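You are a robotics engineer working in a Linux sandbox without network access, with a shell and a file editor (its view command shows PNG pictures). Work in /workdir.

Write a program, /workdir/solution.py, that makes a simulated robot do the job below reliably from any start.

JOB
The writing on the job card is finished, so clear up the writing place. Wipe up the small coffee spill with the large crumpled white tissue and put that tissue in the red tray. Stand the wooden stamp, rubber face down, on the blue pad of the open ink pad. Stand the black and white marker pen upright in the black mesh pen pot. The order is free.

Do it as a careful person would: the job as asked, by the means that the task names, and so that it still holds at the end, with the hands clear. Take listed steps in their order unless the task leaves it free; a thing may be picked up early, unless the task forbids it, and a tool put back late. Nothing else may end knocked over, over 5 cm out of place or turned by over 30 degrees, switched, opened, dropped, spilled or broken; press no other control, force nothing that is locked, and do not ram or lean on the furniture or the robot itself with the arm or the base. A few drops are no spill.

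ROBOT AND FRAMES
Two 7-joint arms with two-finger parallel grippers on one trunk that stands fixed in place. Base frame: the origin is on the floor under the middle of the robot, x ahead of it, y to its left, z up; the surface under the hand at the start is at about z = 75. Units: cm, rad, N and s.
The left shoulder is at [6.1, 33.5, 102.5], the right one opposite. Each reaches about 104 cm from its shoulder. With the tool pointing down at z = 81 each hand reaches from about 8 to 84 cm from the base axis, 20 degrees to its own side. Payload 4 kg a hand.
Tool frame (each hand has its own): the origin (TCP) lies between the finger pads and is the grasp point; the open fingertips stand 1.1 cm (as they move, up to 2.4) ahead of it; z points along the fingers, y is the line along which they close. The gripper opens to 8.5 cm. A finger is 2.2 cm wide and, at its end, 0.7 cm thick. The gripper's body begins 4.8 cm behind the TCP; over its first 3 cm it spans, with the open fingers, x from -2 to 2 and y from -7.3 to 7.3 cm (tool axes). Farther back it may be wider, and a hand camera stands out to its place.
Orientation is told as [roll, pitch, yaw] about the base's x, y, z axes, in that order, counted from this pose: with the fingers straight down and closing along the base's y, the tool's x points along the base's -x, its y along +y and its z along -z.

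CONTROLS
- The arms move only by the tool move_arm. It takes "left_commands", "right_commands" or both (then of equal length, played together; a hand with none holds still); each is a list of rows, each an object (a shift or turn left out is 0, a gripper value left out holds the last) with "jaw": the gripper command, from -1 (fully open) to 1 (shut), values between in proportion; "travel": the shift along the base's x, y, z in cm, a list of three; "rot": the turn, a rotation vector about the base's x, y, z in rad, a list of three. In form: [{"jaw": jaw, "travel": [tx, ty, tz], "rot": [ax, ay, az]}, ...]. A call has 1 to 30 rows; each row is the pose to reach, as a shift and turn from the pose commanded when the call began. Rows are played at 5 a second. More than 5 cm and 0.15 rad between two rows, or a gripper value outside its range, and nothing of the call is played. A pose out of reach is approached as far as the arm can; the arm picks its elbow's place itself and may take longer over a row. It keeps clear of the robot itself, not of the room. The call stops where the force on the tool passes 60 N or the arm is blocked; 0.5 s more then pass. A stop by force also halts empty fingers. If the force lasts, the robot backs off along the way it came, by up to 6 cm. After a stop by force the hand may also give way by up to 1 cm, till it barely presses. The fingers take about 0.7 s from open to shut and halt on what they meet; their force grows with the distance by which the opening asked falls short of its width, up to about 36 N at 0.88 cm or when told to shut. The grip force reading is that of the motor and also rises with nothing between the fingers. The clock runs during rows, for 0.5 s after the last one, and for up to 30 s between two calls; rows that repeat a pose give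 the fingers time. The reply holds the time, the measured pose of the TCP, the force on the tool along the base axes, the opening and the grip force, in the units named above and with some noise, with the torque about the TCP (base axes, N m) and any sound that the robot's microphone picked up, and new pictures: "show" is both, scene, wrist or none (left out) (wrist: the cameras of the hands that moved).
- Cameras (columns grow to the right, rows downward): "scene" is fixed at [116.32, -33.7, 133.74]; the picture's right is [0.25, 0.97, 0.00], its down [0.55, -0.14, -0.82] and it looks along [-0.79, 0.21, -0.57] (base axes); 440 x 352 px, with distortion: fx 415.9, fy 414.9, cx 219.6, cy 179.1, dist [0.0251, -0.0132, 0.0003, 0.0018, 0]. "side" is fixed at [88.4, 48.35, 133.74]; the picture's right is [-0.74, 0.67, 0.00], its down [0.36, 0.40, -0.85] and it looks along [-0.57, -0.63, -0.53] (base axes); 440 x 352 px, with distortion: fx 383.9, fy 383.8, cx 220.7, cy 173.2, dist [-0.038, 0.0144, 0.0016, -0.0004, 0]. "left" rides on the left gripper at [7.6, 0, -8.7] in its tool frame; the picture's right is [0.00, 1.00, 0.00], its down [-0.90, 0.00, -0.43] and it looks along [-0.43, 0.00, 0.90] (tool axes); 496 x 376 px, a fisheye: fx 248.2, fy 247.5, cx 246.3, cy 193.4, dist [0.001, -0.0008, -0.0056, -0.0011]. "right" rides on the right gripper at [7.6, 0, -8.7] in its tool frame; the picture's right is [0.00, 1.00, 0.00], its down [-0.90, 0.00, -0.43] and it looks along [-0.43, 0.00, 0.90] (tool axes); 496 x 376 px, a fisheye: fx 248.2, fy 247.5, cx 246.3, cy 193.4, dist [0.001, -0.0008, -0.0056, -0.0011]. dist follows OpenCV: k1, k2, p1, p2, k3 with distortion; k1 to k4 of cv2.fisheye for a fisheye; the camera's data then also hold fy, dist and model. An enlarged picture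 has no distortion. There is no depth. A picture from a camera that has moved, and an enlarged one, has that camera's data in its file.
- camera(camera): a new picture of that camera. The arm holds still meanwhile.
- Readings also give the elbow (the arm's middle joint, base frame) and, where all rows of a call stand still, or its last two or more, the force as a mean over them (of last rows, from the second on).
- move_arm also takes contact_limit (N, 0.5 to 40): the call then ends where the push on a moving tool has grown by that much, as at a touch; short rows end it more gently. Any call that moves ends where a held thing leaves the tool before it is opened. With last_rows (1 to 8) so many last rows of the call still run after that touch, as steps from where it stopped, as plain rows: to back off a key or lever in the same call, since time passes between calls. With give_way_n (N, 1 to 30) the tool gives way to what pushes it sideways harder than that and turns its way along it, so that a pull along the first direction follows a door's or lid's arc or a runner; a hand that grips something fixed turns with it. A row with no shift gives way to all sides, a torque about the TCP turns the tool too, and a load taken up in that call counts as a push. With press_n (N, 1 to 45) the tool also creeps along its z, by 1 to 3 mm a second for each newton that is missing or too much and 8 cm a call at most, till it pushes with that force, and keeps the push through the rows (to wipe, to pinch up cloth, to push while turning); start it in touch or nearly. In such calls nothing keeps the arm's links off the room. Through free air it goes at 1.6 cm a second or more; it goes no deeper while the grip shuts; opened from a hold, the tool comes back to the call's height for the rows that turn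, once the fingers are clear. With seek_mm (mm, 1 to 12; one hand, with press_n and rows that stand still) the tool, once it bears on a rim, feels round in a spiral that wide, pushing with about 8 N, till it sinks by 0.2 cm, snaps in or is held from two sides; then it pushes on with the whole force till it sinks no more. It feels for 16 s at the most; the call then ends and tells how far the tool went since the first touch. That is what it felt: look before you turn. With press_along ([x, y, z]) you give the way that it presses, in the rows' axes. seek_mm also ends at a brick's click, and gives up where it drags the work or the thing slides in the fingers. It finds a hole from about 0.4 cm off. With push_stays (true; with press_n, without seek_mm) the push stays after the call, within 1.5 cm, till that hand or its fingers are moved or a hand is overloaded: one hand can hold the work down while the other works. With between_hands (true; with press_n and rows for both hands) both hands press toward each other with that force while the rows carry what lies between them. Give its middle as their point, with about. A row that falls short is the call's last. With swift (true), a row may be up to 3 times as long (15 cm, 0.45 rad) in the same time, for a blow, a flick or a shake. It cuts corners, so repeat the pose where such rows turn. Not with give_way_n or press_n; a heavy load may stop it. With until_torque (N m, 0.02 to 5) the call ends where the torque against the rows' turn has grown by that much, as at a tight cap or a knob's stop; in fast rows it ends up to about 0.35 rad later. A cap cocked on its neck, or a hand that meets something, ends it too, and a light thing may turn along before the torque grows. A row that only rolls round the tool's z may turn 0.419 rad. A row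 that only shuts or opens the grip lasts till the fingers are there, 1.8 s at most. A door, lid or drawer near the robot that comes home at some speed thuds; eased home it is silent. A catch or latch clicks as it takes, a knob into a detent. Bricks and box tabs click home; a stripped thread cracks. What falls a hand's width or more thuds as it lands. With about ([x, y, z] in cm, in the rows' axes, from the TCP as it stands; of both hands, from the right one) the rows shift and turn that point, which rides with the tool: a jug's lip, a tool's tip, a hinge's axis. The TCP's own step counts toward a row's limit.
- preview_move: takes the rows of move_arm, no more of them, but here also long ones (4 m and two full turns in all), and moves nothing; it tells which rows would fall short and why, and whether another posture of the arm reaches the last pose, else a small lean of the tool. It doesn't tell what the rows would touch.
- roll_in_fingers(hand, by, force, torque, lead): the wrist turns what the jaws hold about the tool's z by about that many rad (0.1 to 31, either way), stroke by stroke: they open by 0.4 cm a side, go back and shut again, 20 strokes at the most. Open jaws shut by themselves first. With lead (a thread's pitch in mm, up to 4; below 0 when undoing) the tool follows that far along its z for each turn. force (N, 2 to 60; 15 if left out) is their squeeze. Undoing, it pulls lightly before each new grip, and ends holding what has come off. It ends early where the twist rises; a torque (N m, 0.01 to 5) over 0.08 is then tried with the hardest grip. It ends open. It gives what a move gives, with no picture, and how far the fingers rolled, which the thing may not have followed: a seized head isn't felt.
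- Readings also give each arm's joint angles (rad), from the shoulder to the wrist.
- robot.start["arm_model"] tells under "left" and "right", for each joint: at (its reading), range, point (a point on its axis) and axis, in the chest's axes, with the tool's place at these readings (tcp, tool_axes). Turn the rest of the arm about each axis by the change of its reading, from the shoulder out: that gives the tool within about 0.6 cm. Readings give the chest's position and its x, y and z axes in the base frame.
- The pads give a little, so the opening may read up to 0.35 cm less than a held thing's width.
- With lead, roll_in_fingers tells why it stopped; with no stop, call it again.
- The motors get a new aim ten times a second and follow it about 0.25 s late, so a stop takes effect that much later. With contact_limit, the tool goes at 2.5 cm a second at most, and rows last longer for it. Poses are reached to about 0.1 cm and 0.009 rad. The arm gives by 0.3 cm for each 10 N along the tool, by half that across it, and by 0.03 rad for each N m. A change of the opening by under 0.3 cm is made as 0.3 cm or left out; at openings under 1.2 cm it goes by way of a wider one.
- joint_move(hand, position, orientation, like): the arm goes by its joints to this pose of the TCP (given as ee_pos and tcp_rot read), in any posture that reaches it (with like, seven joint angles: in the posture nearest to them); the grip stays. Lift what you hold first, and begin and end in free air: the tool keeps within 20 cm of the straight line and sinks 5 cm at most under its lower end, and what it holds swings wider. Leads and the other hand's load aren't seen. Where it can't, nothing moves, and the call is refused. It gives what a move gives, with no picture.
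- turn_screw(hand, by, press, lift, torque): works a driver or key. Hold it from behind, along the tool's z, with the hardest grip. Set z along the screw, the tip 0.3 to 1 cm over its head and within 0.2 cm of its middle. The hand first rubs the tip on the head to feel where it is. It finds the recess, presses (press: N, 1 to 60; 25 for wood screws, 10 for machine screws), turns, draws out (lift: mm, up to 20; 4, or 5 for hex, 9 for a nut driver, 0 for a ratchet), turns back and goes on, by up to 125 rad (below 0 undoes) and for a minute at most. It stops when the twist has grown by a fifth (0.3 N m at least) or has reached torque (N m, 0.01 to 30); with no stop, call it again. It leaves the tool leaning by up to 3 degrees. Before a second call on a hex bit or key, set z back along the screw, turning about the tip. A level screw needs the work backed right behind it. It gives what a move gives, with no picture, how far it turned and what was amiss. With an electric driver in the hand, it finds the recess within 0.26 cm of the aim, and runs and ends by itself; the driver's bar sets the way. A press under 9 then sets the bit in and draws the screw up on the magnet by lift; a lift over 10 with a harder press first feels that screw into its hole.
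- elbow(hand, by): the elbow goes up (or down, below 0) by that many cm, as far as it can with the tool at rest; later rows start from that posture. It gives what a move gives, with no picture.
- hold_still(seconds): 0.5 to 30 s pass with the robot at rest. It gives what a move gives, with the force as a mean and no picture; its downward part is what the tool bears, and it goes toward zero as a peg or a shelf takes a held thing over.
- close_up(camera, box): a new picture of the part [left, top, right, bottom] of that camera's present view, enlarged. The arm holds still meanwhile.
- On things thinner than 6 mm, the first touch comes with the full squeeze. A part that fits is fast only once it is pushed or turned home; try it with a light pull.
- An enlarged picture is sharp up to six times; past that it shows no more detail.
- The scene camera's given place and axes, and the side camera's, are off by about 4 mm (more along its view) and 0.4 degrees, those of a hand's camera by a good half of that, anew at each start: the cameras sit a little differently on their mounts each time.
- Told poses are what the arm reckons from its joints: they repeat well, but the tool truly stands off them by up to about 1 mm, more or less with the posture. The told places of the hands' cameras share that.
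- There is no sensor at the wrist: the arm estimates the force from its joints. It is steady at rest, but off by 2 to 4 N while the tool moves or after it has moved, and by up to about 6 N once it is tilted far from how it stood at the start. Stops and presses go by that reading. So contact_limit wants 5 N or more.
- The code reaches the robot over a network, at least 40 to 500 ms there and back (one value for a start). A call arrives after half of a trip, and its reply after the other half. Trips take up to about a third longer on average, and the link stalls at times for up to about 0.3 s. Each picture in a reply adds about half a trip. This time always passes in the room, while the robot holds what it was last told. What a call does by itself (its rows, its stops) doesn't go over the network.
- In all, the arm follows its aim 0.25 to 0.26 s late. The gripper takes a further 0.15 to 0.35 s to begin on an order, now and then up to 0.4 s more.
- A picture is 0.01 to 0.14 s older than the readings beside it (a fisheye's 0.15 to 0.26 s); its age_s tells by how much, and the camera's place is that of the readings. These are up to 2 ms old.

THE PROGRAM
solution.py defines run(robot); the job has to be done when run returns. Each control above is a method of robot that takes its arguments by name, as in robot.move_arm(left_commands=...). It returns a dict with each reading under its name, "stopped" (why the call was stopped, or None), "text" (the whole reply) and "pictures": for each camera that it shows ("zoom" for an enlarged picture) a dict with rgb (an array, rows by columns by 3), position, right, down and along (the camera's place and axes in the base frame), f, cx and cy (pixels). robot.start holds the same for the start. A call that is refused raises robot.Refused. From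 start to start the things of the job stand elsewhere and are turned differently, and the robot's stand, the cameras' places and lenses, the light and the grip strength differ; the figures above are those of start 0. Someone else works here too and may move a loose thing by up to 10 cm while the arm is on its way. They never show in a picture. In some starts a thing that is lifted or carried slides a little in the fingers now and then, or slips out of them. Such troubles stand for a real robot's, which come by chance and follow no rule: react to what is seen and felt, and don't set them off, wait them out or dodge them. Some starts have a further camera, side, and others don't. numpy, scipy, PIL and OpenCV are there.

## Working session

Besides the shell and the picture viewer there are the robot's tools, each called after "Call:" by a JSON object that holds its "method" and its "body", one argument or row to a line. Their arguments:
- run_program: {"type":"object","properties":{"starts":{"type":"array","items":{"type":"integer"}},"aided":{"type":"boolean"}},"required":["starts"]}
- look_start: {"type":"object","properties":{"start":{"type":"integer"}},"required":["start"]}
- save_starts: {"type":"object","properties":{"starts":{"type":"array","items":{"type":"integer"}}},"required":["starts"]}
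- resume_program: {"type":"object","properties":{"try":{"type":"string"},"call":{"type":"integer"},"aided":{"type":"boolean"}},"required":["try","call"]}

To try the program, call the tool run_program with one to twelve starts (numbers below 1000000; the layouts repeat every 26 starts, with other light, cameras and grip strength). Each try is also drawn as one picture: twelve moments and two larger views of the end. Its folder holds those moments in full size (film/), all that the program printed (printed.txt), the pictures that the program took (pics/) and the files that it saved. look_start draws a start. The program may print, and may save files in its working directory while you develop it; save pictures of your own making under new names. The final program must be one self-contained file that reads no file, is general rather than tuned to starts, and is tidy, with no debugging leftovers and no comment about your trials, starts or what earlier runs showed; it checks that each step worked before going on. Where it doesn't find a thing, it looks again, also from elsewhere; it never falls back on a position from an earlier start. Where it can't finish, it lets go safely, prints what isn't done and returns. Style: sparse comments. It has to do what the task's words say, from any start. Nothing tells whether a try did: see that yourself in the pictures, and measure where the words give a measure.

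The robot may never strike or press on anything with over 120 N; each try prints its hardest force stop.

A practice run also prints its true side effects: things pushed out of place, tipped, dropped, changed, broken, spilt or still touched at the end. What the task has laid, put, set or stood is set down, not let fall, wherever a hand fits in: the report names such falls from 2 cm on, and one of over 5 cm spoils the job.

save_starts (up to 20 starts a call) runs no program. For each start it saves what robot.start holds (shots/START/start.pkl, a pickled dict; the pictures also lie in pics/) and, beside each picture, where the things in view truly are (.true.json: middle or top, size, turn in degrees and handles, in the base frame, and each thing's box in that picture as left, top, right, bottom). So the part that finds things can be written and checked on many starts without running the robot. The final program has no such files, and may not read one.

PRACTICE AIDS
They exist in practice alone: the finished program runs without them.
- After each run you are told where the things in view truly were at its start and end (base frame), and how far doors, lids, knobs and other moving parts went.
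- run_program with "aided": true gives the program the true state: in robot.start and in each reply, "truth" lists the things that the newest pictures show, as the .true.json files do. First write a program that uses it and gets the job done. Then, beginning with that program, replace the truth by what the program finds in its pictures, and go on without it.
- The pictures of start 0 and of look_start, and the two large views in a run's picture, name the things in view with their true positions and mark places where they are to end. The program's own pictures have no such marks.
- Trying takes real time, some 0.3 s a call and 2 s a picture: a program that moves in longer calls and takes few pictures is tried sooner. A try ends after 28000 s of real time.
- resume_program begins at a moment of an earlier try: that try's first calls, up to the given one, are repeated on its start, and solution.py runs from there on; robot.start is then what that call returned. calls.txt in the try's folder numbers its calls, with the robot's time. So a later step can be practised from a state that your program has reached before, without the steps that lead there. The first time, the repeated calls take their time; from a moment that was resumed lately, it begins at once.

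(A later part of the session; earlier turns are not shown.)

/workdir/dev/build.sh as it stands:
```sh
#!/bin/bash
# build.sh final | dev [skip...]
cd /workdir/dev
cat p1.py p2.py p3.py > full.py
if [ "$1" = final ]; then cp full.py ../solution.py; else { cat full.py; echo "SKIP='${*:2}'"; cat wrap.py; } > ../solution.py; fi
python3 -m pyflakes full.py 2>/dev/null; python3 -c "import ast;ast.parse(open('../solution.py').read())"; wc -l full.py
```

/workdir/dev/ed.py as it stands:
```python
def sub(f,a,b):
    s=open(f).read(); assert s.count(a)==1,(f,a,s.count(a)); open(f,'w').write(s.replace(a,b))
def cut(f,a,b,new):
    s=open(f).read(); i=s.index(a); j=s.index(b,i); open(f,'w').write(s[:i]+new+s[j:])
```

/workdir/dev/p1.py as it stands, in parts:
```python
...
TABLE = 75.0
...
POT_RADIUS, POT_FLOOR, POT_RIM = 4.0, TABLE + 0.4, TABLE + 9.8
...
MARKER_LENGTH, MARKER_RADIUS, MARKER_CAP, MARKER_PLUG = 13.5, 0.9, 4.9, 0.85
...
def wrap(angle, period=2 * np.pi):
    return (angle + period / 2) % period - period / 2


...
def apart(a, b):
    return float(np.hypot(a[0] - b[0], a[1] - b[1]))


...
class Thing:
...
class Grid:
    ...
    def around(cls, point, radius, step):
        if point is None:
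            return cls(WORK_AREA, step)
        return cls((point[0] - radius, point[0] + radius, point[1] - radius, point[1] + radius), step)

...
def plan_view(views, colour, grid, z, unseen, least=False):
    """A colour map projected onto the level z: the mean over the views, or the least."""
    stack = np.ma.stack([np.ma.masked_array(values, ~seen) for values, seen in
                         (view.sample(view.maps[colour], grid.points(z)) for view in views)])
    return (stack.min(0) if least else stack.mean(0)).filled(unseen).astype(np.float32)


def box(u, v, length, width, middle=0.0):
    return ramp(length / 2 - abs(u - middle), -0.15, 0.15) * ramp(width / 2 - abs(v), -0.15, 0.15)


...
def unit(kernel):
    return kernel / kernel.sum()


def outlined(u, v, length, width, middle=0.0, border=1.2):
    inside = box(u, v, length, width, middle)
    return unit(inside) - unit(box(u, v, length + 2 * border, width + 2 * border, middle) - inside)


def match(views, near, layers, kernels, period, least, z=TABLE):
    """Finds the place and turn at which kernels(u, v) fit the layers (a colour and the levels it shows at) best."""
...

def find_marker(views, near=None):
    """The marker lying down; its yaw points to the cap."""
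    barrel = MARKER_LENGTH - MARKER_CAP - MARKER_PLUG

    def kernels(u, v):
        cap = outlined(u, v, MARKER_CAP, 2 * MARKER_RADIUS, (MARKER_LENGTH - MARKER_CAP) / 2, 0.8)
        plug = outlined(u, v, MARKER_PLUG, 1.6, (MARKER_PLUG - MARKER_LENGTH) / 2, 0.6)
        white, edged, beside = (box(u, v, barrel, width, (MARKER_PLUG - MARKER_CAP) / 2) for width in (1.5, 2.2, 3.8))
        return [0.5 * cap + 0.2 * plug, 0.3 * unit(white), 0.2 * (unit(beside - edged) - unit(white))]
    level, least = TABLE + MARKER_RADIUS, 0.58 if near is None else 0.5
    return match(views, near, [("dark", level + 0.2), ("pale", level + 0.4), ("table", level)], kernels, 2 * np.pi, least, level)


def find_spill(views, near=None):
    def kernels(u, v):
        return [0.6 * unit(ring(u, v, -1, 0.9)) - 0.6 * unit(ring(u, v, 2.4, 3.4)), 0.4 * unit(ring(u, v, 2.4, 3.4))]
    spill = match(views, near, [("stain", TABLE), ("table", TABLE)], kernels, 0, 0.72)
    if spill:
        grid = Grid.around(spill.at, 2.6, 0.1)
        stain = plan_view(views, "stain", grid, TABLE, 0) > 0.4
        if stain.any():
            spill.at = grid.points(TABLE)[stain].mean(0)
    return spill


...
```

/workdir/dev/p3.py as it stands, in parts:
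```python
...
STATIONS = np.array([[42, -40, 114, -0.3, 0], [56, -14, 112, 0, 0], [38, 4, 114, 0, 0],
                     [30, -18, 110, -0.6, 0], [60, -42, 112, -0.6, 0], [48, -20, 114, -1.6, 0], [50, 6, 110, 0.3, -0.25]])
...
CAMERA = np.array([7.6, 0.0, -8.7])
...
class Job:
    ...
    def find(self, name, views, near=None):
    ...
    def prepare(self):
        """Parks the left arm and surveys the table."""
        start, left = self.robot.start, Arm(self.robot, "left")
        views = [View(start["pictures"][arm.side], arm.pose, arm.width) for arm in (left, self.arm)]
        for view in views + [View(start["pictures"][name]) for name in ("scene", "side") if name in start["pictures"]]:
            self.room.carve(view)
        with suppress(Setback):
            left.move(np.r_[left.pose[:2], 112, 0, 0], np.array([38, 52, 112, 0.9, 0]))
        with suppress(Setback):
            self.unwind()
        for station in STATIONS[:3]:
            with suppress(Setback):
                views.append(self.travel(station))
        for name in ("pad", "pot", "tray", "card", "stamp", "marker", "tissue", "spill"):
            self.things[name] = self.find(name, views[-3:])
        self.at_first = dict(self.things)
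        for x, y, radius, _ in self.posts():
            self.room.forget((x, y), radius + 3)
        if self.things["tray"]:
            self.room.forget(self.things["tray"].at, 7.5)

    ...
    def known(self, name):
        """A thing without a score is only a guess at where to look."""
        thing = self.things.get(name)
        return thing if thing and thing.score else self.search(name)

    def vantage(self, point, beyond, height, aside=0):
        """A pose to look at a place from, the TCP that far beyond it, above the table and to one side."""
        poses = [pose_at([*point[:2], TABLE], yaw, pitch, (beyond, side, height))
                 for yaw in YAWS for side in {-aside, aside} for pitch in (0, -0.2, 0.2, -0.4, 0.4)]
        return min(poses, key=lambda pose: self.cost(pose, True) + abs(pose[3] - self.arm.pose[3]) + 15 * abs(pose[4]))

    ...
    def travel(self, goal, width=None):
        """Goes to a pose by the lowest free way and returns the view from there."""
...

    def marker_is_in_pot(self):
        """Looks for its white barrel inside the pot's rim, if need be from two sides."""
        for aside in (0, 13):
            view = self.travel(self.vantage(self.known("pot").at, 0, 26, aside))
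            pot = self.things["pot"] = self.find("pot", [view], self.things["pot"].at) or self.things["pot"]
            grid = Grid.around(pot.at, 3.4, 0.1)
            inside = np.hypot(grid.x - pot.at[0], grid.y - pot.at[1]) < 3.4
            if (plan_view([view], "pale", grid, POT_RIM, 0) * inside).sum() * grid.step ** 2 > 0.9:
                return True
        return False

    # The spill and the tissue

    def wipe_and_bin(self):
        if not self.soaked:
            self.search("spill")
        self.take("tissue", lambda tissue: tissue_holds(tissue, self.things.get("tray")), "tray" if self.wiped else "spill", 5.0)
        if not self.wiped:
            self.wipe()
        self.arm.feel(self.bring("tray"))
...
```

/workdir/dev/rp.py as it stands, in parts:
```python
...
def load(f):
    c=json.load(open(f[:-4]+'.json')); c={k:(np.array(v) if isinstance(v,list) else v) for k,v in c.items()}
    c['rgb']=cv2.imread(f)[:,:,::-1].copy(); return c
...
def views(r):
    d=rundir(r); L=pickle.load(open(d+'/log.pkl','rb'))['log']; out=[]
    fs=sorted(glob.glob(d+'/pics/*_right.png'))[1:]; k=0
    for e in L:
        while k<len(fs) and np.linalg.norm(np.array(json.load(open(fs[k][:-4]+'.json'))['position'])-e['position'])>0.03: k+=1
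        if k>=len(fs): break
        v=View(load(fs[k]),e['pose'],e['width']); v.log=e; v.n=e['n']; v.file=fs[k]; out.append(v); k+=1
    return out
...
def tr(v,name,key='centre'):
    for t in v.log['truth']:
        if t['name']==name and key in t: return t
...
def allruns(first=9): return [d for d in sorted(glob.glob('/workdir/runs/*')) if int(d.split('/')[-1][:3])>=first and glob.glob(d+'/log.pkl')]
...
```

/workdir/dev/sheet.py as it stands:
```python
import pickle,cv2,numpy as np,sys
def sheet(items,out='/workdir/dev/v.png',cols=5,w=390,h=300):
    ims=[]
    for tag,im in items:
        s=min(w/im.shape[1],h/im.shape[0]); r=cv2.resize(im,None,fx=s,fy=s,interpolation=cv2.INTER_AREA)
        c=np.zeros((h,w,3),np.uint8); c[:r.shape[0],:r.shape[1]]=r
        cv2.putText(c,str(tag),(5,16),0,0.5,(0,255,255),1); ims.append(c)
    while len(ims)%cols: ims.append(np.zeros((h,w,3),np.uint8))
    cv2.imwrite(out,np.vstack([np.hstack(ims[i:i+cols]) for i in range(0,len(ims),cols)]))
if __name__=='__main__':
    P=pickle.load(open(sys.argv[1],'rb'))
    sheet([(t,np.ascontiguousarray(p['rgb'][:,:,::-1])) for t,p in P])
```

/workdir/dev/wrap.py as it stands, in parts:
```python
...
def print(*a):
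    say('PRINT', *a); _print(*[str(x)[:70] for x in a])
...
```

View /workdir/dev/v.png

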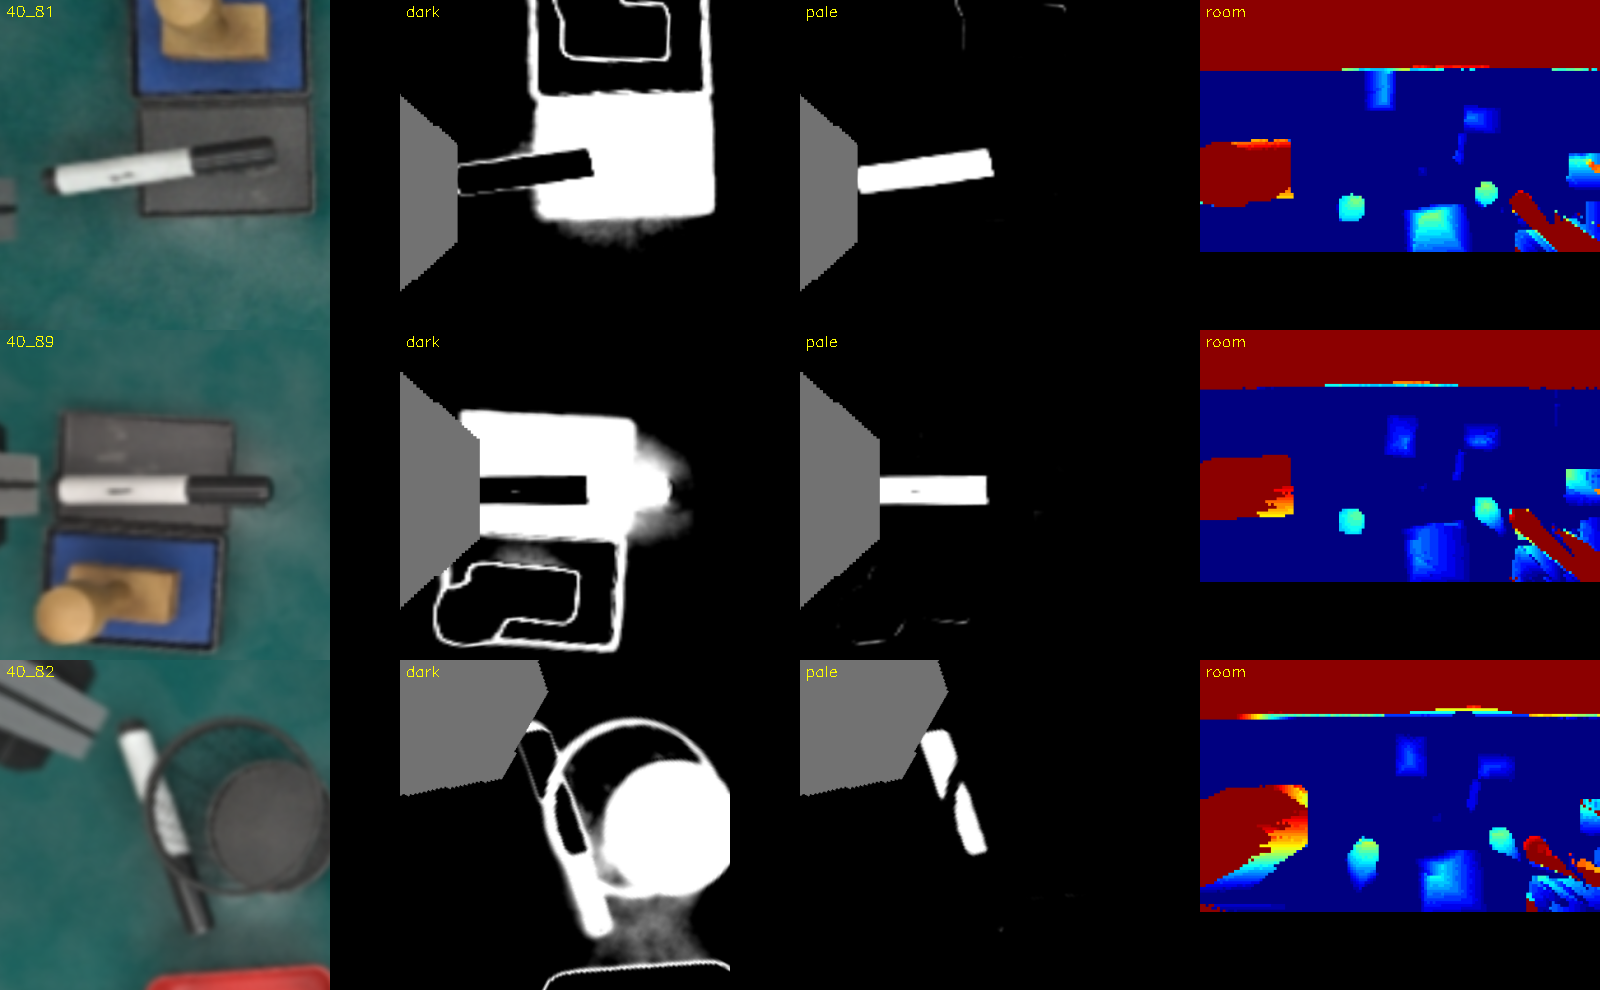

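```bash
cd /workdir/dev && cp p1.py p1_v40.py && cp p2.py p2_v40.py && cp p3.py p3_v40.py && cat ed.py && cat > t41.py <<'E'
from rp import *
from multiprocessing import Pool
barrel = MARKER_LENGTH - MARKER_CAP - MARKER_PLUG
level=TABLE+MARKER_RADIUS
def A(views,near):
    def kernels(u, v):
        cap = outlined(u, v, MARKER_CAP, 2 * MARKER_RADIUS, (MARKER_LENGTH - MARKER_CAP) / 2, 0.8)
        plug = outlined(u, v, MARKER_PLUG, 1.6, (MARKER_PLUG - MARKER_LENGTH) / 2, 0.6)
        white, edged, beside = (box(u, v, barrel, width, (MARKER_PLUG - MARKER_CAP) / 2) for width in (1.5, 2.2, 3.8))
        return [0.5 * cap + 0.2 * plug, 0.3 * unit(white), 0.2 * (unit(beside - edged) - unit(white))]
    return match(views, near, [("dark", level + 0.2), ("pale", level + 0.4), ("table", level)], kernels, 2 * np.pi, 0, level)
def B(views,near):
    def kernels(u, v):
        cap = box(u, v, MARKER_CAP, 1.4, (MARKER_LENGTH - MARKER_CAP) / 2)
        return [0.3 * unit(cap), 0.7*outlined(u, v, barrel, 1.8, (MARKER_PLUG - MARKER_CAP) / 2, 0.8)]
    return match(views, near, [("dark", level + 0.2), ("pale", level + 0.4)], kernels, 2 * np.pi, 0, level)
def job(d):
    cv2.setNumThreads(1)
    out=[]; vs=views(d); last=None
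    for i,v in enumerate(vs):
        t=tr(v,'marker pen'); h=v.log['hold']
        if h: continue
        if len(out)>14: break
        station=min(np.abs(v.pose[:3]-s[:3]).max() for s in STATIONS)<1
        if station and i>0 and min(np.abs(vs[i-1].pose[:3]-s[:3]).max() for s in STATIONS)<1: use,near=[vs[i-1],v],None
        elif station or not t: continue
        else:
            if apart(t['centre'],v.pose)>14: continue
            use,near=[v],np.array(t['centre'])
        t=t or tr(use[0],'marker pen')
        row=[d.split('/')[-1],v.n,'far' if near is None else 'near',t and t['centre'],t and t['tilt']]
        for f in (A,B):
            r=f(use,near)
            row.append((round(r.score,2),round(apart(r.at,t['centre']),1) if t else 99,round(wrap(np.degrees(r.yaw)-t['yaw'],360)) if t else 0,r.at[:2].round().tolist()))
        out.append(row)
    return out
if __name__=='__main__':
    ds=[d for d in allruns(37)]
    with Pool(4) as p: R=sum(p.map(job,ds),[])
    pickle.dump(R,open('t41.pkl','wb'))
E
nproc; time python3 t41.py; python3 - <<'E'
import pickle,numpy as np
R=pickle.load(open('/workdir/dev/t41.pkl','rb'))
for mode in ('far','near'):
  for k,nm in ((5,'A'),(6,'B')):
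    ok=[r[k][0] for r in R if r[2]==mode and r[k][1]<1.5 and r[3][2]<78]; bad=sorted([(r[k][0],r[0],r[1],r[k][3],r[3]) for r in R if r[2]==mode and not(r[k][1]<1.5 and r[3][2]<78)])[::-1]
    print(mode,nm,'ok',len(ok),np.percentile(ok,[0,5,25,50,100]),'bad',len(bad)); 
    for b in bad[:6]: print('    ',b)
E
```

```text
def sub(f,a,b):
    s=open(f).read(); assert s.count(a)==1,(f,a,s.count(a)); open(f,'w').write(s.replace(a,b))
def cut(f,a,b,new):
    s=open(f).read(); i=s.index(a); j=s.index(b,i); open(f,'w').write(s[:i]+new+s[j:])
2
far A ok 64 [0.68 0.74 0.76 0.77 0.93] bad 39
     (0.63, '040_start89', 60, [74.0, -40.0], [42.5, -15.9, 76.6])
     (0.63, '040_start89', 54, [74.0, -41.0], [42.5, -15.9, 76.6])
     (0.63, '040_start89', 42, [74.0, -40.0], [42.5, -15.9, 76.6])
     (0.63, '037_start89', 79, [74.0, -41.0], [38.1, -40.2, 82.1])
     (0.62, '040_start89', 48, [74.0, -40.0], [42.5, -15.9, 76.6])
     (0.62, '040_start81', 87, [80.0, -41.0], [44.0, -28.3, 76.6])
far B ok 24 [0.81  0.81  0.835 0.86  0.89 ] bad 79
     (0.62, '037_start89', 80, [39.0, -46.0], [38.1, -40.2, 82.1])
     (0.62, '037_start89', 79, [71.0, 13.0], [38.1, -40.2, 82.1])
     (0.61, '039_start81', 6, [80.0, 11.0], [50.0, 11.0, 75.9])
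     (0.6, '039_start97', 6, [74.0, -33.0], [45.0, 16.0, 75.9])
     (0.6, '037_start85', 6, [80.0, -45.0], [50.0, 6.0, 75.9])
     (0.59, '039_start99', 6, [74.0, -32.0], [45.0, 16.0, 75.9])
near A ok 161 [0.45 0.6  0.77 0.8  0.97] bad 57
     (0.64, '038_start56', 75, [36.0, -23.0], [45.4, -27.7, 82.1])
     (0.61, '039_start95', 51, [57.0, -20.0], [59.3, -18.9, 75.8])
     (0.61, '037_start93', 100, [72.0, -31.0], [55.8, -50.8, 82.1])
     (0.61, '037_start91', 9, [50.0, 25.0], [50.0, 16.0, 75.9])
     (0.6, '039_start98', 34, [38.0, -54.0], [37.5, -53.2, 81.8])
     (0.59, '039_start98', 32, [38.0, -55.0], [37.5, -53.2, 81.8])
near B ok 127 [0.43 0.44 0.46 0.79 0.91] bad 91
     (0.86, '039_start98', 34, [38.0, -54.0], [37.5, -53.2, 81.8])
     (0.85, '039_start98', 32, [38.0, -54.0], [37.5, -53.2, 81.8])
     (0.78, '039_start83', 75, [53.0, -41.0], [53.9, -40.2, 81.5])
     (0.77, '039_start83', 77, [53.0, -41.0], [53.9, -40.2, 81.5])
     (0.74, '038_start56', 75, [42.0, -26.0], [45.4, -27.7, 82.1])
     (0.69, '039_start95', 51, [57.0, -20.0], [59.3, -18.9, 75.8])
real	2m7.092s
user	3m55.649s
sys	0m8.022s
```

```bash
cd /workdir/dev && grep -h "|[0-9]\] find marker" ../runs/0[2-4]*/log.txt | grep -o " s0\.[0-9]*" | sort | uniq -c | head -8; python3 - <<'E'
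import pickle,numpy as np
R=pickle.load(open('/workdir/dev/t41.pkl','rb'))
ok=[r for r in R if r[6][0]>0.72 and r[3] and r[3][2]<78]
print(len(ok)); print('B err',np.percentile([r[6][1] for r in ok],[50,90,100]),np.percentile([abs(r[6][2]) for r in ok],[50,90,100]))
print('A err',np.percentile([r[5][1] for r in ok],[50,90,100]),np.percentile([abs(r[5][2]) for r in ok],[50,90,100]))
for r in ok:
    if r[5][0]<0.7 or r[6][1]>0.7 or abs(r[6][2])>4: print(r)
E
```

```text
      2  s0.68
      1  s0.72
      2  s0.73
      5  s0.74
     14  s0.75
     19  s0.76
     18  s0.77
     14  s0.78
91
B err [0.3 0.5 0.7] [0. 2. 4.]
A err [ 0.4 39.1 42.2] [  1.  36. 154.]
['038_start89', 32, 'near', [41.1, -27.4, 76.4], 5, (0.66, 0.5, 0, [41.0, -28.0]), (0.86, 0.3, 0, [41.0, -28.0])]
['038_start89', 36, 'far', [41.1, -27.4, 76.4], 5, (0.68, 0.3, 0, [41.0, -28.0]), (0.89, 0.2, 1, [41.0, -28.0])]
['038_start89', 39, 'near', [41.1, -27.4, 76.4], 5, (0.65, 0.1, 0, [41.0, -27.0]), (0.9, 0.1, 1, [41.0, -27.0])]
['039_start95', 34, 'near', [55.2, -25.4, 75.9], 0, (0.69, 0.4, -2, [55.0, -25.0]), (0.83, 0.4, 0, [55.0, -25.0])]
['039_start97', 34, 'near', [44.5, -21.4, 75.9], 18, (0.59, 0.2, -2, [44.0, -22.0]), (0.81, 0.1, -1, [44.0, -21.0])]
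['039_start99', 34, 'near', [45.2, -23.5, 76.0], 36, (0.69, 0.1, 1, [45.0, -24.0]), (0.78, 0.1, 1, [45.0, -24.0])]
['040_start81', 34, 'near', [44.0, -28.3, 76.6], 19, (0.47, 3.9, -26, [45.0, -32.0]), (0.87, 0.3, 0, [44.0, -29.0])]
['040_start81', 36, 'far', [44.0, -28.3, 76.6], 19, (0.62, 38.1, 32, [80.0, -41.0]), (0.81, 0.5, 0, [44.0, -28.0])]
['040_start81', 47, 'far', [44.0, -28.3, 76.6], 19, (0.52, 38.0, 32, [80.0, -40.0]), (0.81, 0.5, 0, [44.0, -28.0])]
['040_start81', 48, 'far', [44.0, -28.3, 76.6], 19, (0.62, 38.2, 32, [80.0, -41.0]), (0.84, 0.2, 0, [44.0, -28.0])]
['040_start81', 61, 'far', [44.0, -28.3, 76.6], 19, (0.57, 38.4, 34, [80.0, -40.0]), (0.82, 0.3, 0, [44.0, -28.0])]
['040_start81', 62, 'far', [44.0, -28.3, 76.6], 19, (0.62, 38.4, 32, [80.0, -41.0]), (0.84, 0.2, 0, [44.0, -28.0])]
['040_start81', 72, 'far', [44.0, -28.3, 76.6], 19, (0.54, 38.2, 34, [80.0, -40.0]), (0.81, 0.3, 0, [44.0, -28.0])]
['040_start81', 73, 'far', [44.0, -28.3, 76.6], 19, (0.62, 38.2, 32, [80.0, -40.0]), (0.84, 0.2, 0, [44.0, -28.0])]
['040_start81', 86, 'far', [44.0, -28.3, 76.6], 19, (0.52, 38.2, 32, [80.0, -40.0]), (0.81, 0.3, 0, [44.0, -28.0])]
['040_start81', 87, 'far', [44.0, -28.3, 76.6], 19, (0.62, 38.4, 32, [80.0, -41.0]), (0.84, 0.2, 0, [44.0, -28.0])]
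['040_start81', 95, 'far', [44.0, -28.3, 76.6], 19, (0.53, 38.0, 32, [80.0, -40.0]), (0.82, 0.5, 0, [44.0, -28.0])]
['040_start89', 34, 'near', [42.5, -15.9, 76.6], 3, (0.5, 21.2, -113, [52.0, 3.0]), (0.79, 0.6, 0, [42.0, -16.0])]
['040_start89', 36, 'far', [42.5, -15.9, 76.6], 3, (0.59, 40.2, 37, [74.0, -40.0]), (0.89, 0.2, 0, [43.0, -16.0])]
['040_start89', 41, 'far', [42.5, -15.9, 76.6], 3, (0.52, 42.2, 153, [70.0, 16.0]), (0.89, 0.2, 0, [43.0, -16.0])]
['040_start89', 42, 'far', [42.5, -15.9, 76.6], 3, (0.63, 40.0, 34, [74.0, -40.0]), (0.89, 0.4, 0, [43.0, -16.0])]
['040_start89', 47, 'far', [42.5, -15.9, 76.6], 3, (0.54, 41.9, 154, [70.0, 16.0]), (0.89, 0.2, 0, [43.0, -16.0])]
['040_start89', 48, 'far', [42.5, -15.9, 76.6], 3, (0.62, 40.1, 36, [74.0, -40.0]), (0.89, 0.4, 0, [43.0, -16.0])]
['040_start89', 53, 'far', [42.5, -15.9, 76.6], 3, (0.52, 39.1, 47, [76.0, -37.0]), (0.89, 0.2, 0, [43.0, -16.0])]
['040_start89', 54, 'far', [42.5, -15.9, 76.6], 3, (0.63, 40.2, 36, [74.0, -41.0]), (0.89, 0.5, 0, [43.0, -16.0])]
['040_start89', 59, 'far', [42.5, -15.9, 76.6], 3, (0.5, 39.1, 47, [76.0, -37.0]), (0.88, 0.2, 0, [43.0, -16.0])]
['040_start89', 60, 'far', [42.5, -15.9, 76.6], 3, (0.63, 40.1, 36, [74.0, -40.0]), (0.88, 0.5, 0, [43.0, -16.0])]
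['040_start89', 65, 'far', [42.5, -15.9, 76.6], 3, (0.52, 42.1, 153, [70.0, 16.0]), (0.88, 0.2, 0, [43.0, -16.0])]
```

```bash
cd /workdir/dev && python3 - <<'E'
from ed import *
cut('p1.py','def find_marker(','def find_spill(','''def find_marker(views, near=None):
    """The marker lying down; its yaw points to the cap. On a pale ground the cap stands out, on a dark one the barrel."""
    barrel, level = MARKER_LENGTH - MARKER_CAP - MARKER_PLUG, TABLE + MARKER_RADIUS
    cap_at, barrel_at, plug_at = (MARKER_LENGTH - MARKER_CAP) / 2, (MARKER_PLUG - MARKER_CAP) / 2, (MARKER_PLUG - MARKER_LENGTH) / 2

    def by_cap(u, v):
        ends = 0.5 * outlined(u, v, MARKER_CAP, 1.8, cap_at, 0.8) + 0.2 * outlined(u, v, MARKER_PLUG, 1.6, plug_at, 0.6)
        white, edged, beside = (box(u, v, barrel, width, barrel_at) for width in (1.5, 2.2, 3.8))
        return [ends, 0.3 * unit(white), 0.2 * (unit(beside - edged) - unit(white))]

    def by_barrel(u, v):
        return [0.3 * unit(box(u, v, MARKER_CAP, 1.4, cap_at)), 0.7 * outlined(u, v, barrel, 1.8, barrel_at, 0.8)]
    layers = [("dark", level + 0.2), ("pale", level + 0.4), ("table", level)]
    return (match(views, near, layers, by_barrel, 2 * np.pi, 0.72, level)
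            or match(views, near, layers, by_cap, 2 * np.pi, 0.65 if near is None else 0.5, level))


''')
cut('p3.py','    def marker_is_in_pot(','    # The spill and the tissue','''    def marker_is_in_pot(self):
        """Looks for its white barrel inside the pot's rim, from right above and if need be from one side."""
        for beyond, aside in ((CAMERA[0], 0), (0, 13)):
            view = self.travel(self.vantage(self.known("pot").at, beyond, 26, aside))
            pot = self.things["pot"] = self.find("pot", [view], self.things["pot"].at) or self.things["pot"]
            lying = None if aside else self.find("marker", [view], pot.at)
            if lying and lying.score > 0.7 and POT_RADIUS + 0.5 < apart(lying.at, pot.at) < 12:  # it would show through the mesh
                self.things["marker"] = lying
                return False
            grid = Grid.around(pot.at, 3.4, 0.1)
            inside = np.hypot(grid.x - pot.at[0], grid.y - pot.at[1]) < 3.4
            if (plan_view([view], "pale", grid, POT_RIM, 0) * inside).sum() * grid.step ** 2 > 0.9:
                return True
        return False

''')
sub('p3.py','''        self.at_first = dict(self.things)
''','''        self.at_first = dict(self.things)
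        if self.things["card"] and not self.things["marker"]:
            self.things["marker"] = Thing(self.things["card"].at)
''')
E
grep -n "marker_first" -A10 p3.py | sed -n 1,12p; ./build.sh dev tissue drop:ma
```

```text
565:    def marker_first(self):
566-        """Whether the stamp would be more in the way of the marker's grip on its pad than where it is."""
567-        stamp, pad, marker = (self.things.get(name) for name in ("stamp", "pad", "marker"))
568-        if not (stamp and pad and marker):
569-            return False
570-        costs = []
571-        for self.things["stamp"] in (Thing(pad.at + STAMP_KNOB * UP), stamp):
572-            costs.append(min(map(self.hold_cost, marker_holds(marker))))
573-        return costs[0] > costs[1] + 0.5
574-
575-    def run(self):
--
1311 full.py
```

Call:
{"method": "run_program", "body": {
  "starts": [81,89,82,108,133,141],
  "aided": true
}}

```text
start 81: the program ran to its end; ended at 167 s after 69 calls; force stops 0; side effects: none; picture: runs/041_start81/film.png
truly, at the start (base frame, cm): large crumpled tissue middle [60.1, 3.1, 76.3], its own corners [[65.7, 2.7, 77.1], [62.2, 1.9, 75.4], [55.2, 4.5, 75.0], [54.9, 4.5, 77.1]], 29% lying open; reject tray top [59.7, -41.5, 75.4], turned 77.0 degrees; rubber stamp middle [38.2, -8.0, 78.9], turned -43.0 degrees; ink pad top [36.2, -25.0, 76.4], turned -88.0 degrees; marker pen middle [50.0, 11.0, 75.9], turned 90.0 degrees; pen pot top [43.2, -44.5, 75.4], turned -154.0 degrees; pen pot middle [43.2, -44.5, 79.9], turned -154.0 degrees; job card middle [50.0, 11.0, 75.0], turned -94.0 degrees; packing carton right flap middle [67.3, -56.4, 86.3], turned to 5.0 degrees (shut -90.0, open 60.0); red reject tray middle [59.7, -41.5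, 76.4], turned 77.0 degrees; packing carton back flap middle [57.5, -70.6, 86.8], turned to 4.0 degrees (shut -90.0, open 60.0); ink pad middle [39.8, -24.9, 75.8], turned -88.0 degrees; white tub lid middle [80.0, -35.0, 82.9], turned 90.0 degrees; white parts tub middle [80.0, -35.0, 79.0], turned 90.0 degrees; mug middle [74.0, 11.0, 79.7], turned -130.0 degrees; packing carton middle [68.0, -70.0, 78.1], turned 93.0 degrees
truly, at the end (base frame, cm): large crumpled tissue middle [60.1, 3.1, 76.3], its own corners [[65.7, 2.7, 77.1], [62.2, 1.9, 75.4], [55.2, 4.5, 75.0], [54.9, 4.5, 77.1]], 29% lying open; reject tray top [59.7, -41.5, 75.4], turned 77.0 degrees; rubber stamp middle [36.3, -24.8, 80.3], turned -90.0 degrees; ink pad top [36.3, -25.0, 76.4], turned -89.0 degrees; marker pen middle [43.4, -45.2, 82.1], turned -97.0 degrees; pen pot top [43.2, -44.5, 75.4], turned -154.0 degrees; packing carton right flap middle [67.3, -56.4, 86.3], turned to 5.0 degrees (shut -90.0, open 60.0); red reject tray middle [59.7, -41.5, 76.4], turned 77.0 degrees; pen pot middle [43.2, -44.5, 79.9], turned -154.0 degrees; packing carton back flap middle [57.5, -70.6, 86.8], turned to 4.0 degrees (shut -90.0, open 60.0); white tub lid middle [80.0, -35.0, 82.9], turned 90.0 degrees; white parts tub middle [80.0, -35.0, 79.0], turned 90.0 degrees; packing carton front flap middle [78.7, -69.4, 86.7], turned to 6.0 degrees (shut -90.0, open 60.0); ink pad middle [39.9, -24.9, 75.8], turned -89.0 degrees; packing carton middle [68.0, -70.0, 78.1], turned 93.0 degrees; packing carton left flap middle [68.7, -83.8, 86.3], turned to 7.0 degrees (shut -90.0, open 60.0)
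truly, parts that move: packing carton right flap turns from -90 (shut) to 60 (open) degrees: 5 at the start, 5 to 5 on the way, 5 at the end; packing carton back flap turns from -90 (shut) to 60 (open) degrees: 4 at the start, 4 to 4 on the way, 4 at the end; packing carton front flap turns from -90 (shut) to 60 (open) degrees: 6 at the start, 6 to 6 on the way, 6 at the end; packing carton left flap turns from -90 (shut) to 60 (open) degrees: 7 at the start, 7 to 7 on the way, 7 at the end
Setback: the held thing left the tool
Not done: the spill is not wiped up

start 89: the program ran to its end; ended at 156 s after 58 calls; force stops 0; side effects: none; picture: runs/041_start89/film.png
truly, at the start (base frame, cm): large crumpled tissue middle [55.1, 3.1, 76.3], its own corners [[60.7, 2.7, 77.1], [57.2, 1.9, 75.4], [50.2, 4.5, 75.0], [49.9, 4.5, 77.1]], 29% lying open; reject tray top [54.4, -48.1, 75.4], turned 106.0 degrees; rubber stamp middle [31.9, -15.1, 78.9], turned 94.0 degrees; ink pad top [48.4, -17.8, 76.4], turned 86.0 degrees; marker pen middle [45.0, 11.0, 75.9], turned 90.0 degrees; pen pot top [38.0, -39.1, 75.4], turned 130.0 degrees; pen pot middle [38.0, -39.1, 79.9], turned 130.0 degrees; packing carton right flap middle [62.3, -56.4, 86.3], turned to 5.0 degrees (shut -90.0, open 60.0); flask cup middle [74.0, 25.0, 98.2], turned 90.0 degrees; red reject tray middle [54.4, -48.1, 76.4], turned 106.0 degrees; white tub lid middle [75.0, -35.0, 82.9], turned 90.0 degrees; mug middle [69.0, 11.0, 79.7], turned -130.0 degrees; ink pad middle [44.8, -17.6, 75.8], turned 86.0 degrees; job card middle [45.0, 11.0, 75.0], turned -94.0 degrees; vacuum flask middle [74.0, 25.0, 87.6], turned 90.0 degrees; white parts tub middle [75.0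, -35.0, 79.0], turned 90.0 degrees
truly, at the end (base frame, cm): large crumpled tissue middle [55.1, 3.1, 76.3], its own corners [[60.7, 2.7, 77.1], [57.2, 1.9, 75.4], [50.2, 4.5, 75.0], [49.9, 4.5, 77.1]], 29% lying open; reject tray top [54.4, -48.1, 75.4], turned 106.0 degrees; rubber stamp middle [48.4, -17.8, 80.3], turned 83.0 degrees; ink pad top [48.4, -17.8, 76.4], turned 86.0 degrees; marker pen middle [38.2, -39.9, 82.1], turned -94.0 degrees; pen pot top [38.0, -39.1, 75.4], turned 130.0 degrees; packing carton right flap middle [62.3, -56.4, 86.3], turned to 5.0 degrees (shut -90.0, open 60.0); pen pot middle [38.0, -39.1, 79.9], turned 130.0 degrees; red reject tray middle [54.4, -48.1, 76.4], turned 106.0 degrees; white tub lid middle [75.0, -35.0, 82.9], turned 90.0 degrees; white parts tub middle [75.0, -35.0, 79.0], turned 90.0 degrees; ink pad middle [44.8, -17.6, 75.8], turned 86.0 degrees; packing carton back flap middle [52.5, -70.6, 86.8], turned to 4.0 degrees (shut -90.0, open 60.0); packing carton front flap middle [73.7, -69.4, 86.7], turned to 6.0 degrees (shut -90.0, open 60.0); packing carton middle [63.0, -70.0, 78.1], turned 93.0 degrees; clear clip base middle [59.0, 55.1, 75.6], turned 78.0 degrees
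truly, parts that move: packing carton right flap turns from -90 (shut) to 60 (open) degrees: 5 at the start, 5 to 5 on the way, 5 at the end; packing carton back flap turns from -90 (shut) to 60 (open) degrees: 4 at the start, 4 to 4 on the way, 4 at the end; packing carton front flap turns from -90 (shut) to 60 (open) degrees: 6 at the start, 6 to 6 on the way, 6 at the end
Setback: the held thing left the tool
Not done: the spill is not wiped up

start 82: the program ran to its end; ended at 183 s after 72 calls; force stops 0; side effects: none; picture: runs/041_start82/film.png
truly, at the start (base frame, cm): large crumpled tissue middle [55.1, 8.1, 76.3], its own corners [[60.7, 7.7, 77.1], [57.2, 6.9, 75.4], [50.2, 9.5, 75.0], [49.9, 9.6, 77.1]], 29% lying open; reject tray top [58.4, -28.5, 75.4], turned 94.0 degrees; rubber stamp middle [30.0, 4.3, 78.9], turned -87.0 degrees; ink pad top [44.8, -14.3, 76.4], turned 88.0 degrees; marker pen middle [45.0, 16.0, 75.9], turned 90.0 degrees; pen pot top [45.7, -27.2, 75.4], turned 103.0 degrees; job card middle [45.0, 16.0, 75.0], turned -94.0 degrees; mug middle [69.0, 16.0, 79.7], turned -130.0 degrees; flask cup middle [74.0, 30.0, 98.2], turned 90.0 degrees; pen pot middle [45.7, -27.2, 79.9], turned 103.0 degrees; vacuum flask middle [74.0, 30.0, 87.6], turned 90.0 degrees; red reject tray middle [58.4, -28.5, 76.4], turned 94.0 degrees; ink pad middle [41.2, -14.2, 75.8], turned 88.0 degrees; white tub lid middle [75.0, -30.0, 82.9], turned 90.0 degrees; packing carton right flap middle [62.3, -51.3, 86.3], turned to 5.0 degrees (shut -90.0, open 60.0); white parts tub middle [75.0, -30.0, 79.0], turned 90.0 degrees
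truly, at the end (base frame, cm): large crumpled tissue middle [55.1, 8.1, 76.3], its own corners [[60.7, 7.7, 77.1], [57.2, 6.9, 75.4], [50.2, 9.5, 75.0], [49.9, 9.6, 77.1]], 29% lying open; reject tray top [58.4, -28.5, 75.4], turned 94.0 degrees; rubber stamp middle [44.8, -14.5, 80.3], turned -98.0 degrees; ink pad top [44.8, -14.3, 76.4], turned 88.0 degrees; marker pen middle [45.8, -27.6, 82.1], turned -53.0 degrees; pen pot top [45.7, -27.2, 75.4], turned 103.0 degrees; packing carton right flap middle [62.3, -51.3, 86.3], turned to 5.0 degrees (shut -90.0, open 60.0); white tub lid middle [75.0, -30.0, 82.9], turned 90.0 degrees; pen pot middle [45.7, -27.2, 79.9], turned 103.0 degrees; red reject tray middle [58.4, -28.5, 76.4], turned 94.0 degrees; white parts tub middle [75.0, -30.0, 79.0], turned 90.0 degrees; packing carton back flap middle [52.5, -65.5, 86.8], turned to 4.0 degrees (shut -90.0, open 60.0); ink pad middle [41.2, -14.2, 75.8], turned 88.0 degrees; packing carton front flap middle [73.7, -64.4, 86.7], turned to 6.0 degrees (shut -90.0, open 60.0); packing carton middle [63.0, -65.0, 78.1], turned 93.0 degrees; clear clip base middle [59.2, 51.0, 75.6], turned -3.0 degrees
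truly, parts that move: packing carton right flap turns from -90 (shut) to 60 (open) degrees: 5 at the start, 5 to 5 on the way, 5 at the end; packing carton back flap turns from -90 (shut) to 60 (open) degrees: 4 at the start, 4 to 4 on the way, 4 at the end; packing carton front flap turns from -90 (shut) to 60 (open) degrees: 6 at the start, 6 to 6 on the way, 6 at the end
Setback: the held thing left the tool
Not done: the spill is not wiped up

start 108: the program ran to its end; ended at 89 s after 37 calls; force stops 0; side effects: none; picture: runs/041_start108/film.png
truly, at the start (base frame, cm): large crumpled tissue middle [55.1, 8.1, 76.3], its own corners [[60.7, 7.7, 77.1], [57.2, 6.9, 75.4], [50.2, 9.5, 75.0], [49.9, 9.6, 77.1]], 29% lying open; reject tray top [58.4, -28.5, 75.4], turned 94.0 degrees; rubber stamp middle [30.0, 4.3, 78.9], turned -87.0 degrees; ink pad top [44.8, -14.3, 76.4], turned 88.0 degrees; marker pen middle [45.0, 16.0, 75.9], turned 90.0 degrees; pen pot top [45.7, -27.2, 75.4], turned 103.0 degrees; flask cup middle [74.0, 30.0, 98.2], turned 90.0 degrees; job card middle [45.0, 16.0, 75.0], turned -94.0 degrees; mug middle [69.0, 16.0, 79.7], turned -130.0 degrees; vacuum flask middle [74.0, 30.0, 87.6], turned 90.0 degrees; pen pot middle [45.7, -27.2, 79.9], turned 103.0 degrees; packing carton right flap middle [62.3, -51.3, 86.3], turned to 5.0 degrees (shut -90.0, open 60.0); red reject tray middle [58.4, -28.5, 76.4], turned 94.0 degrees; ink pad middle [41.2, -14.2, 75.8], turned 88.0 degrees; white tub lid middle [75.0, -30.0, 82.9], turned 90.0 degrees; clear clip base middle [59.6, 48.1, 75.7], turned 179.0 degrees
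truly, at the end (base frame, cm): large crumpled tissue middle [55.1, 8.1, 76.3], its own corners [[60.7, 7.7, 77.1], [57.2, 6.9, 75.4], [50.2, 9.5, 75.0], [49.9, 9.6, 77.1]], 29% lying open; reject tray top [58.4, -28.5, 75.4], turned 94.0 degrees; rubber stamp middle [44.7, -14.3, 80.3], turned -93.0 degrees; ink pad top [44.8, -14.3, 76.4], turned 88.0 degrees; marker pen middle [45.4, -28.9, 82.0], turned 64.0 degrees; pen pot top [45.7, -27.2, 75.4], turned 103.0 degrees; pen pot middle [45.7, -27.2, 79.9], turned 103.0 degrees; red reject tray middle [58.4, -28.5, 76.4], turned 94.0 degrees; packing carton right flap middle [62.3, -51.3, 86.3], turned to 5.0 degrees (shut -90.0, open 60.0); ink pad middle [41.2, -14.2, 75.8], turned 88.0 degrees; packing carton back flap middle [52.5, -65.5, 86.8], turned to 4.0 degrees (shut -90.0, open 60.0); white tub lid middle [75.0, -30.0, 82.9], turned 90.0 degrees; white parts tub middle [75.0, -30.0, 79.0], turned 90.0 degrees; clear clip base middle [59.2, 51.0, 75.6], turned -3.0 degrees; clear clip base middle [59.0, 60.1, 75.6], turned 78.0 degrees; clear clip base middle [59.6, 48.1, 75.7], turned 179.0 degrees
truly, parts that move: packing carton right flap turns from -90 (shut) to 60 (open) degrees: 5 at the start, 5 to 5 on the way, 5 at the end; packing carton back flap turns from -90 (shut) to 60 (open) degrees: 4 at the start, 4 to 4 on the way, 4 at the end
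Setback: the held thing left the tool
Not done: the spill is not wiped up

start 133: the program ran to its end; ended at 137 s after 56 calls; force stops 0; side effects: none; picture: runs/041_start133/film.png
truly, at the start (base frame, cm): large crumpled tissue middle [60.1, 3.2, 76.3], its own corners [[65.7, 2.7, 77.1], [62.2, 1.9, 75.4], [55.2, 4.5, 75.0], [54.9, 4.6, 77.1]], 29% lying open; reject tray top [59.7, -41.5, 75.4], turned 77.0 degrees; rubber stamp middle [38.2, -8.0, 78.9], turned -43.0 degrees; ink pad top [36.2, -25.0, 76.4], turned -88.0 degrees; marker pen middle [50.0, 11.0, 75.9], turned 90.0 degrees; pen pot top [43.2, -44.5, 75.4], turned -154.0 degrees; pen pot middle [43.2, -44.5, 79.9], turned -154.0 degrees; packing carton right flap middle [67.3, -56.3, 86.3], turned to 5.0 degrees (shut -90.0, open 60.0); red reject tray middle [59.7, -41.5, 76.4], turned 77.0 degrees; job card middle [50.0, 11.0, 75.0], turned -94.0 degrees; flask cup middle [79.0, 25.0, 98.2], turned 90.0 degrees; packing carton back flap middle [57.5, -70.5, 86.8], turned to 4.0 degrees (shut -90.0, open 60.0); mug middle [74.0, 11.0, 79.7], turned -130.0 degrees; white tub lid middle [80.0, -35.0, 82.9], turned 90.0 degrees; ink pad middle [39.8, -24.9, 75.8], turned -88.0 degrees; vacuum flask middle [79.0, 25.0, 87.6], turned 90.0 degrees
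truly, at the end (base frame, cm): large crumpled tissue middle [60.1, 3.2, 76.3], its own corners [[65.7, 2.7, 77.1], [62.2, 1.9, 75.4], [55.2, 4.5, 75.0], [54.9, 4.6, 77.1]], 29% lying open; reject tray top [59.7, -41.5, 75.4], turned 77.0 degrees; rubber stamp middle [36.2, -24.9, 80.3], turned -90.0 degrees; ink pad top [36.2, -25.0, 76.4], turned -88.0 degrees; marker pen middle [43.2, -45.5, 82.1], turned -95.0 degrees; pen pot top [43.2, -44.5, 75.4], turned -154.0 degrees; packing carton right flap middle [67.3, -56.3, 86.3], turned to 5.0 degrees (shut -90.0, open 60.0); pen pot middle [43.2, -44.5, 79.9], turned -154.0 degrees; red reject tray middle [59.7, -41.5, 76.4], turned 77.0 degrees; packing carton back flap middle [57.5, -70.5, 86.8], turned to 4.0 degrees (shut -90.0, open 60.0); white tub lid middle [80.0, -35.0, 82.9], turned 90.0 degrees; white parts tub middle [80.0, -35.0, 79.0], turned 90.0 degrees; packing carton front flap middle [78.7, -69.4, 86.7], turned to 6.0 degrees (shut -90.0, open 60.0); ink pad middle [39.8, -24.9, 75.8], turned -88.0 degrees; packing carton middle [68.0, -70.0, 78.1], turned 93.0 degrees; packing carton left flap middle [68.8, -83.8, 86.3], turned to 7.0 degrees (shut -90.0, open 60.0)
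truly, parts that move: packing carton right flap turns from -90 (shut) to 60 (open) degrees: 5 at the start, 5 to 5 on the way, 5 at the end; packing carton back flap turns from -90 (shut) to 60 (open) degrees: 4 at the start, 4 to 4 on the way, 4 at the end; packing carton front flap turns from -90 (shut) to 60 (open) degrees: 6 at the start, 6 to 6 on the way, 6 at the end; packing carton left flap turns from -90 (shut) to 60 (open) degrees: 7 at the start, 7 to 7 on the way, 7 at the end
Setback: the held thing left the tool
Not done: the spill is not wiped up

start 141: the program ran to its end; ended at 166 s after 68 calls; force stops 0; side effects: none; picture: runs/041_start141/film.png
truly, at the start (base frame, cm): large crumpled tissue middle [55.1, 3.1, 76.3], its own corners [[60.7, 2.7, 77.1], [57.2, 1.9, 75.4], [50.2, 4.5, 75.0], [49.9, 4.5, 77.1]], 29% lying open; reject tray top [54.4, -48.1, 75.4], turned 106.0 degrees; rubber stamp middle [31.9, -15.1, 78.9], turned 94.0 degrees; ink pad top [48.4, -17.8, 76.4], turned 86.0 degrees; marker pen middle [45.0, 11.0, 75.9], turned 90.0 degrees; pen pot top [38.0, -39.1, 75.4], turned 130.0 degrees; packing carton right flap middle [62.3, -56.4, 86.3], turned to 5.0 degrees (shut -90.0, open 60.0); packing carton back flap middle [52.5, -70.6, 86.8], turned to 4.0 degrees (shut -90.0, open 60.0); red reject tray middle [54.4, -48.1, 76.4], turned 106.0 degrees; pen pot middle [38.0, -39.1, 79.9], turned 130.0 degrees; job card middle [45.0, 11.0, 75.0], turned -94.0 degrees; packing carton front flap middle [73.7, -69.4, 86.7], turned to 6.0 degrees (shut -90.0, open 60.0); packing carton middle [63.0, -70.0, 78.1], turned 93.0 degrees; white tub lid middle [75.0, -35.0, 82.9], turned 90.0 degrees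; ink pad middle [44.8, -17.6, 75.8], turned 86.0 degrees; packing carton left flap middle [63.7, -83.8, 86.3], turned to 7.0 degrees (shut -90.0, open 60.0)
truly, at the end (base frame, cm): large crumpled tissue middle [55.1, 3.1, 76.3], its own corners [[60.7, 2.7, 77.1], [57.2, 1.9, 75.4], [50.2, 4.5, 75.0], [49.9, 4.5, 77.1]], 29% lying open; reject tray top [54.4, -48.1, 75.4], turned 106.0 degrees; rubber stamp middle [48.3, -17.7, 80.3], turned 86.0 degrees; ink pad top [48.4, -17.8, 76.4], turned 86.0 degrees; marker pen middle [38.1, -39.5, 82.1], turned -94.0 degrees; pen pot top [38.0, -39.1, 75.4], turned 130.0 degrees; pen pot middle [38.0, -39.1, 79.9], turned 130.0 degrees; packing carton right flap middle [62.3, -56.4, 86.3], turned to 5.0 degrees (shut -90.0, open 60.0); red reject tray middle [54.4, -48.1, 76.4], turned 106.0 degrees; white tub lid middle [75.0, -35.0, 82.9], turned 90.0 degrees; ink pad middle [44.8, -17.6, 75.8], turned 86.0 degrees; white parts tub middle [75.0, -35.0, 79.0], turned 90.0 degrees; packing carton back flap middle [52.5, -70.6, 86.8], turned to 4.0 degrees (shut -90.0, open 60.0); packing carton front flap middle [73.7, -69.4, 86.7], turned to 6.0 degrees (shut -90.0, open 60.0); packing carton middle [63.0, -70.0, 78.1], turned 93.0 degrees; clear clip base middle [59.0, 55.1, 75.6], turned 78.0 degrees
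truly, parts that move: packing carton right flap turns from -90 (shut) to 60 (open) degrees: 5 at the start, 5 to 5 on the way, 5 at the end; packing carton back flap turns from -90 (shut) to 60 (open) degrees: 4 at the start, 4 to 4 on the way, 4 at the end; packing carton front flap turns from -90 (shut) to 60 (open) degrees: 6 at the start, 6 to 6 on the way, 6 at the end; packing carton left flap turns from -90 (shut) to 60 (open) degrees: 7 at the start, 7 to 7 on the way, 7 at the end
Setback: the held thing left the tool
Not done: the spill is not wiped up
```

```bash
cd /workdir/dev && grep -h -E "stop:|ROOMIER|CHECK marker_is|TRUTH" ../runs/041_*/log.txt | cut -c1-150 | head -50; ./build.sh dev tissue drop:st shift
```

```text
[81|32] CHECK marker_is_in_pot True {'centre': [45.4, -28.9, 82.0], 'tilt': 71, 'yaw': 64.0}
[87|34] CHECK marker_is_in_pot True {'centre': [45.4, -28.9, 82.0], 'tilt': 71, 'yaw': 64.0}
[88|33] CHECK marker_is_in_pot False {'centre': [47.9, -11.5, 75.9], 'tilt': 0, 'yaw': 91.0}
[128|50] CHECK marker_is_in_pot True {'centre': [43.2, -45.5, 82.1], 'tilt': 90, 'yaw': -95.0}
[136|53] CHECK marker_is_in_pot True {'centre': [43.2, -45.5, 82.1], 'tilt': 90, 'yaw': -95.0}
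[89|33] CHECK marker_is_in_pot False {'centre': [42.6, -10.8, 76.6], 'tilt': 7, 'yaw': 91.0}
[92|34] ROOMIER marker (44.5,10.8,75.9) 90
[157|62] CHECK marker_is_in_pot True {'centre': [38.1, -39.5, 82.1], 'tilt': 90, 'yaw': -94.0}
[166|65] CHECK marker_is_in_pot True {'centre': [38.1, -39.5, 82.1], 'tilt': 90, 'yaw': -94.0}
[88|33] CHECK marker_is_in_pot False {'centre': [46.0, -27.5, 76.6], 'tilt': 3, 'yaw': 92.0}
[91|34] ROOMIER marker (49.8,11.5,75.9) 90
[158|63] CHECK marker_is_in_pot True {'centre': [43.4, -45.2, 82.1], 'tilt': 90, 'yaw': -97.0}
[166|66] CHECK marker_is_in_pot True {'centre': [43.4, -45.2, 82.1], 'tilt': 90, 'yaw': -97.0}
[80|33] CHECK marker_is_in_pot False {'centre': [39.6, -41.7, 76.0], 'tilt': 72, 'yaw': -114.0}
[91|36] ROOMIER marker (44.9,16.2,75.9) 90
[173|66] CHECK marker_is_in_pot True {'centre': [45.8, -27.6, 82.1], 'tilt': 90, 'yaw': -53.0}
[182|69] CHECK marker_is_in_pot True {'centre': [45.8, -27.6, 82.1], 'tilt': 90, 'yaw': -53.0}
[98|33] CHECK marker_is_in_pot False {'centre': [42.2, -15.9, 76.6], 'tilt': 3, 'yaw': 90.0}
[145|52] CHECK marker_is_in_pot True {'centre': [38.2, -39.9, 82.1], 'tilt': 90, 'yaw': -94.0}
[154|55] CHECK marker_is_in_pot True {'centre': [38.2, -39.9, 82.1], 'tilt': 90, 'yaw': -94.0}
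1311 full.py
```

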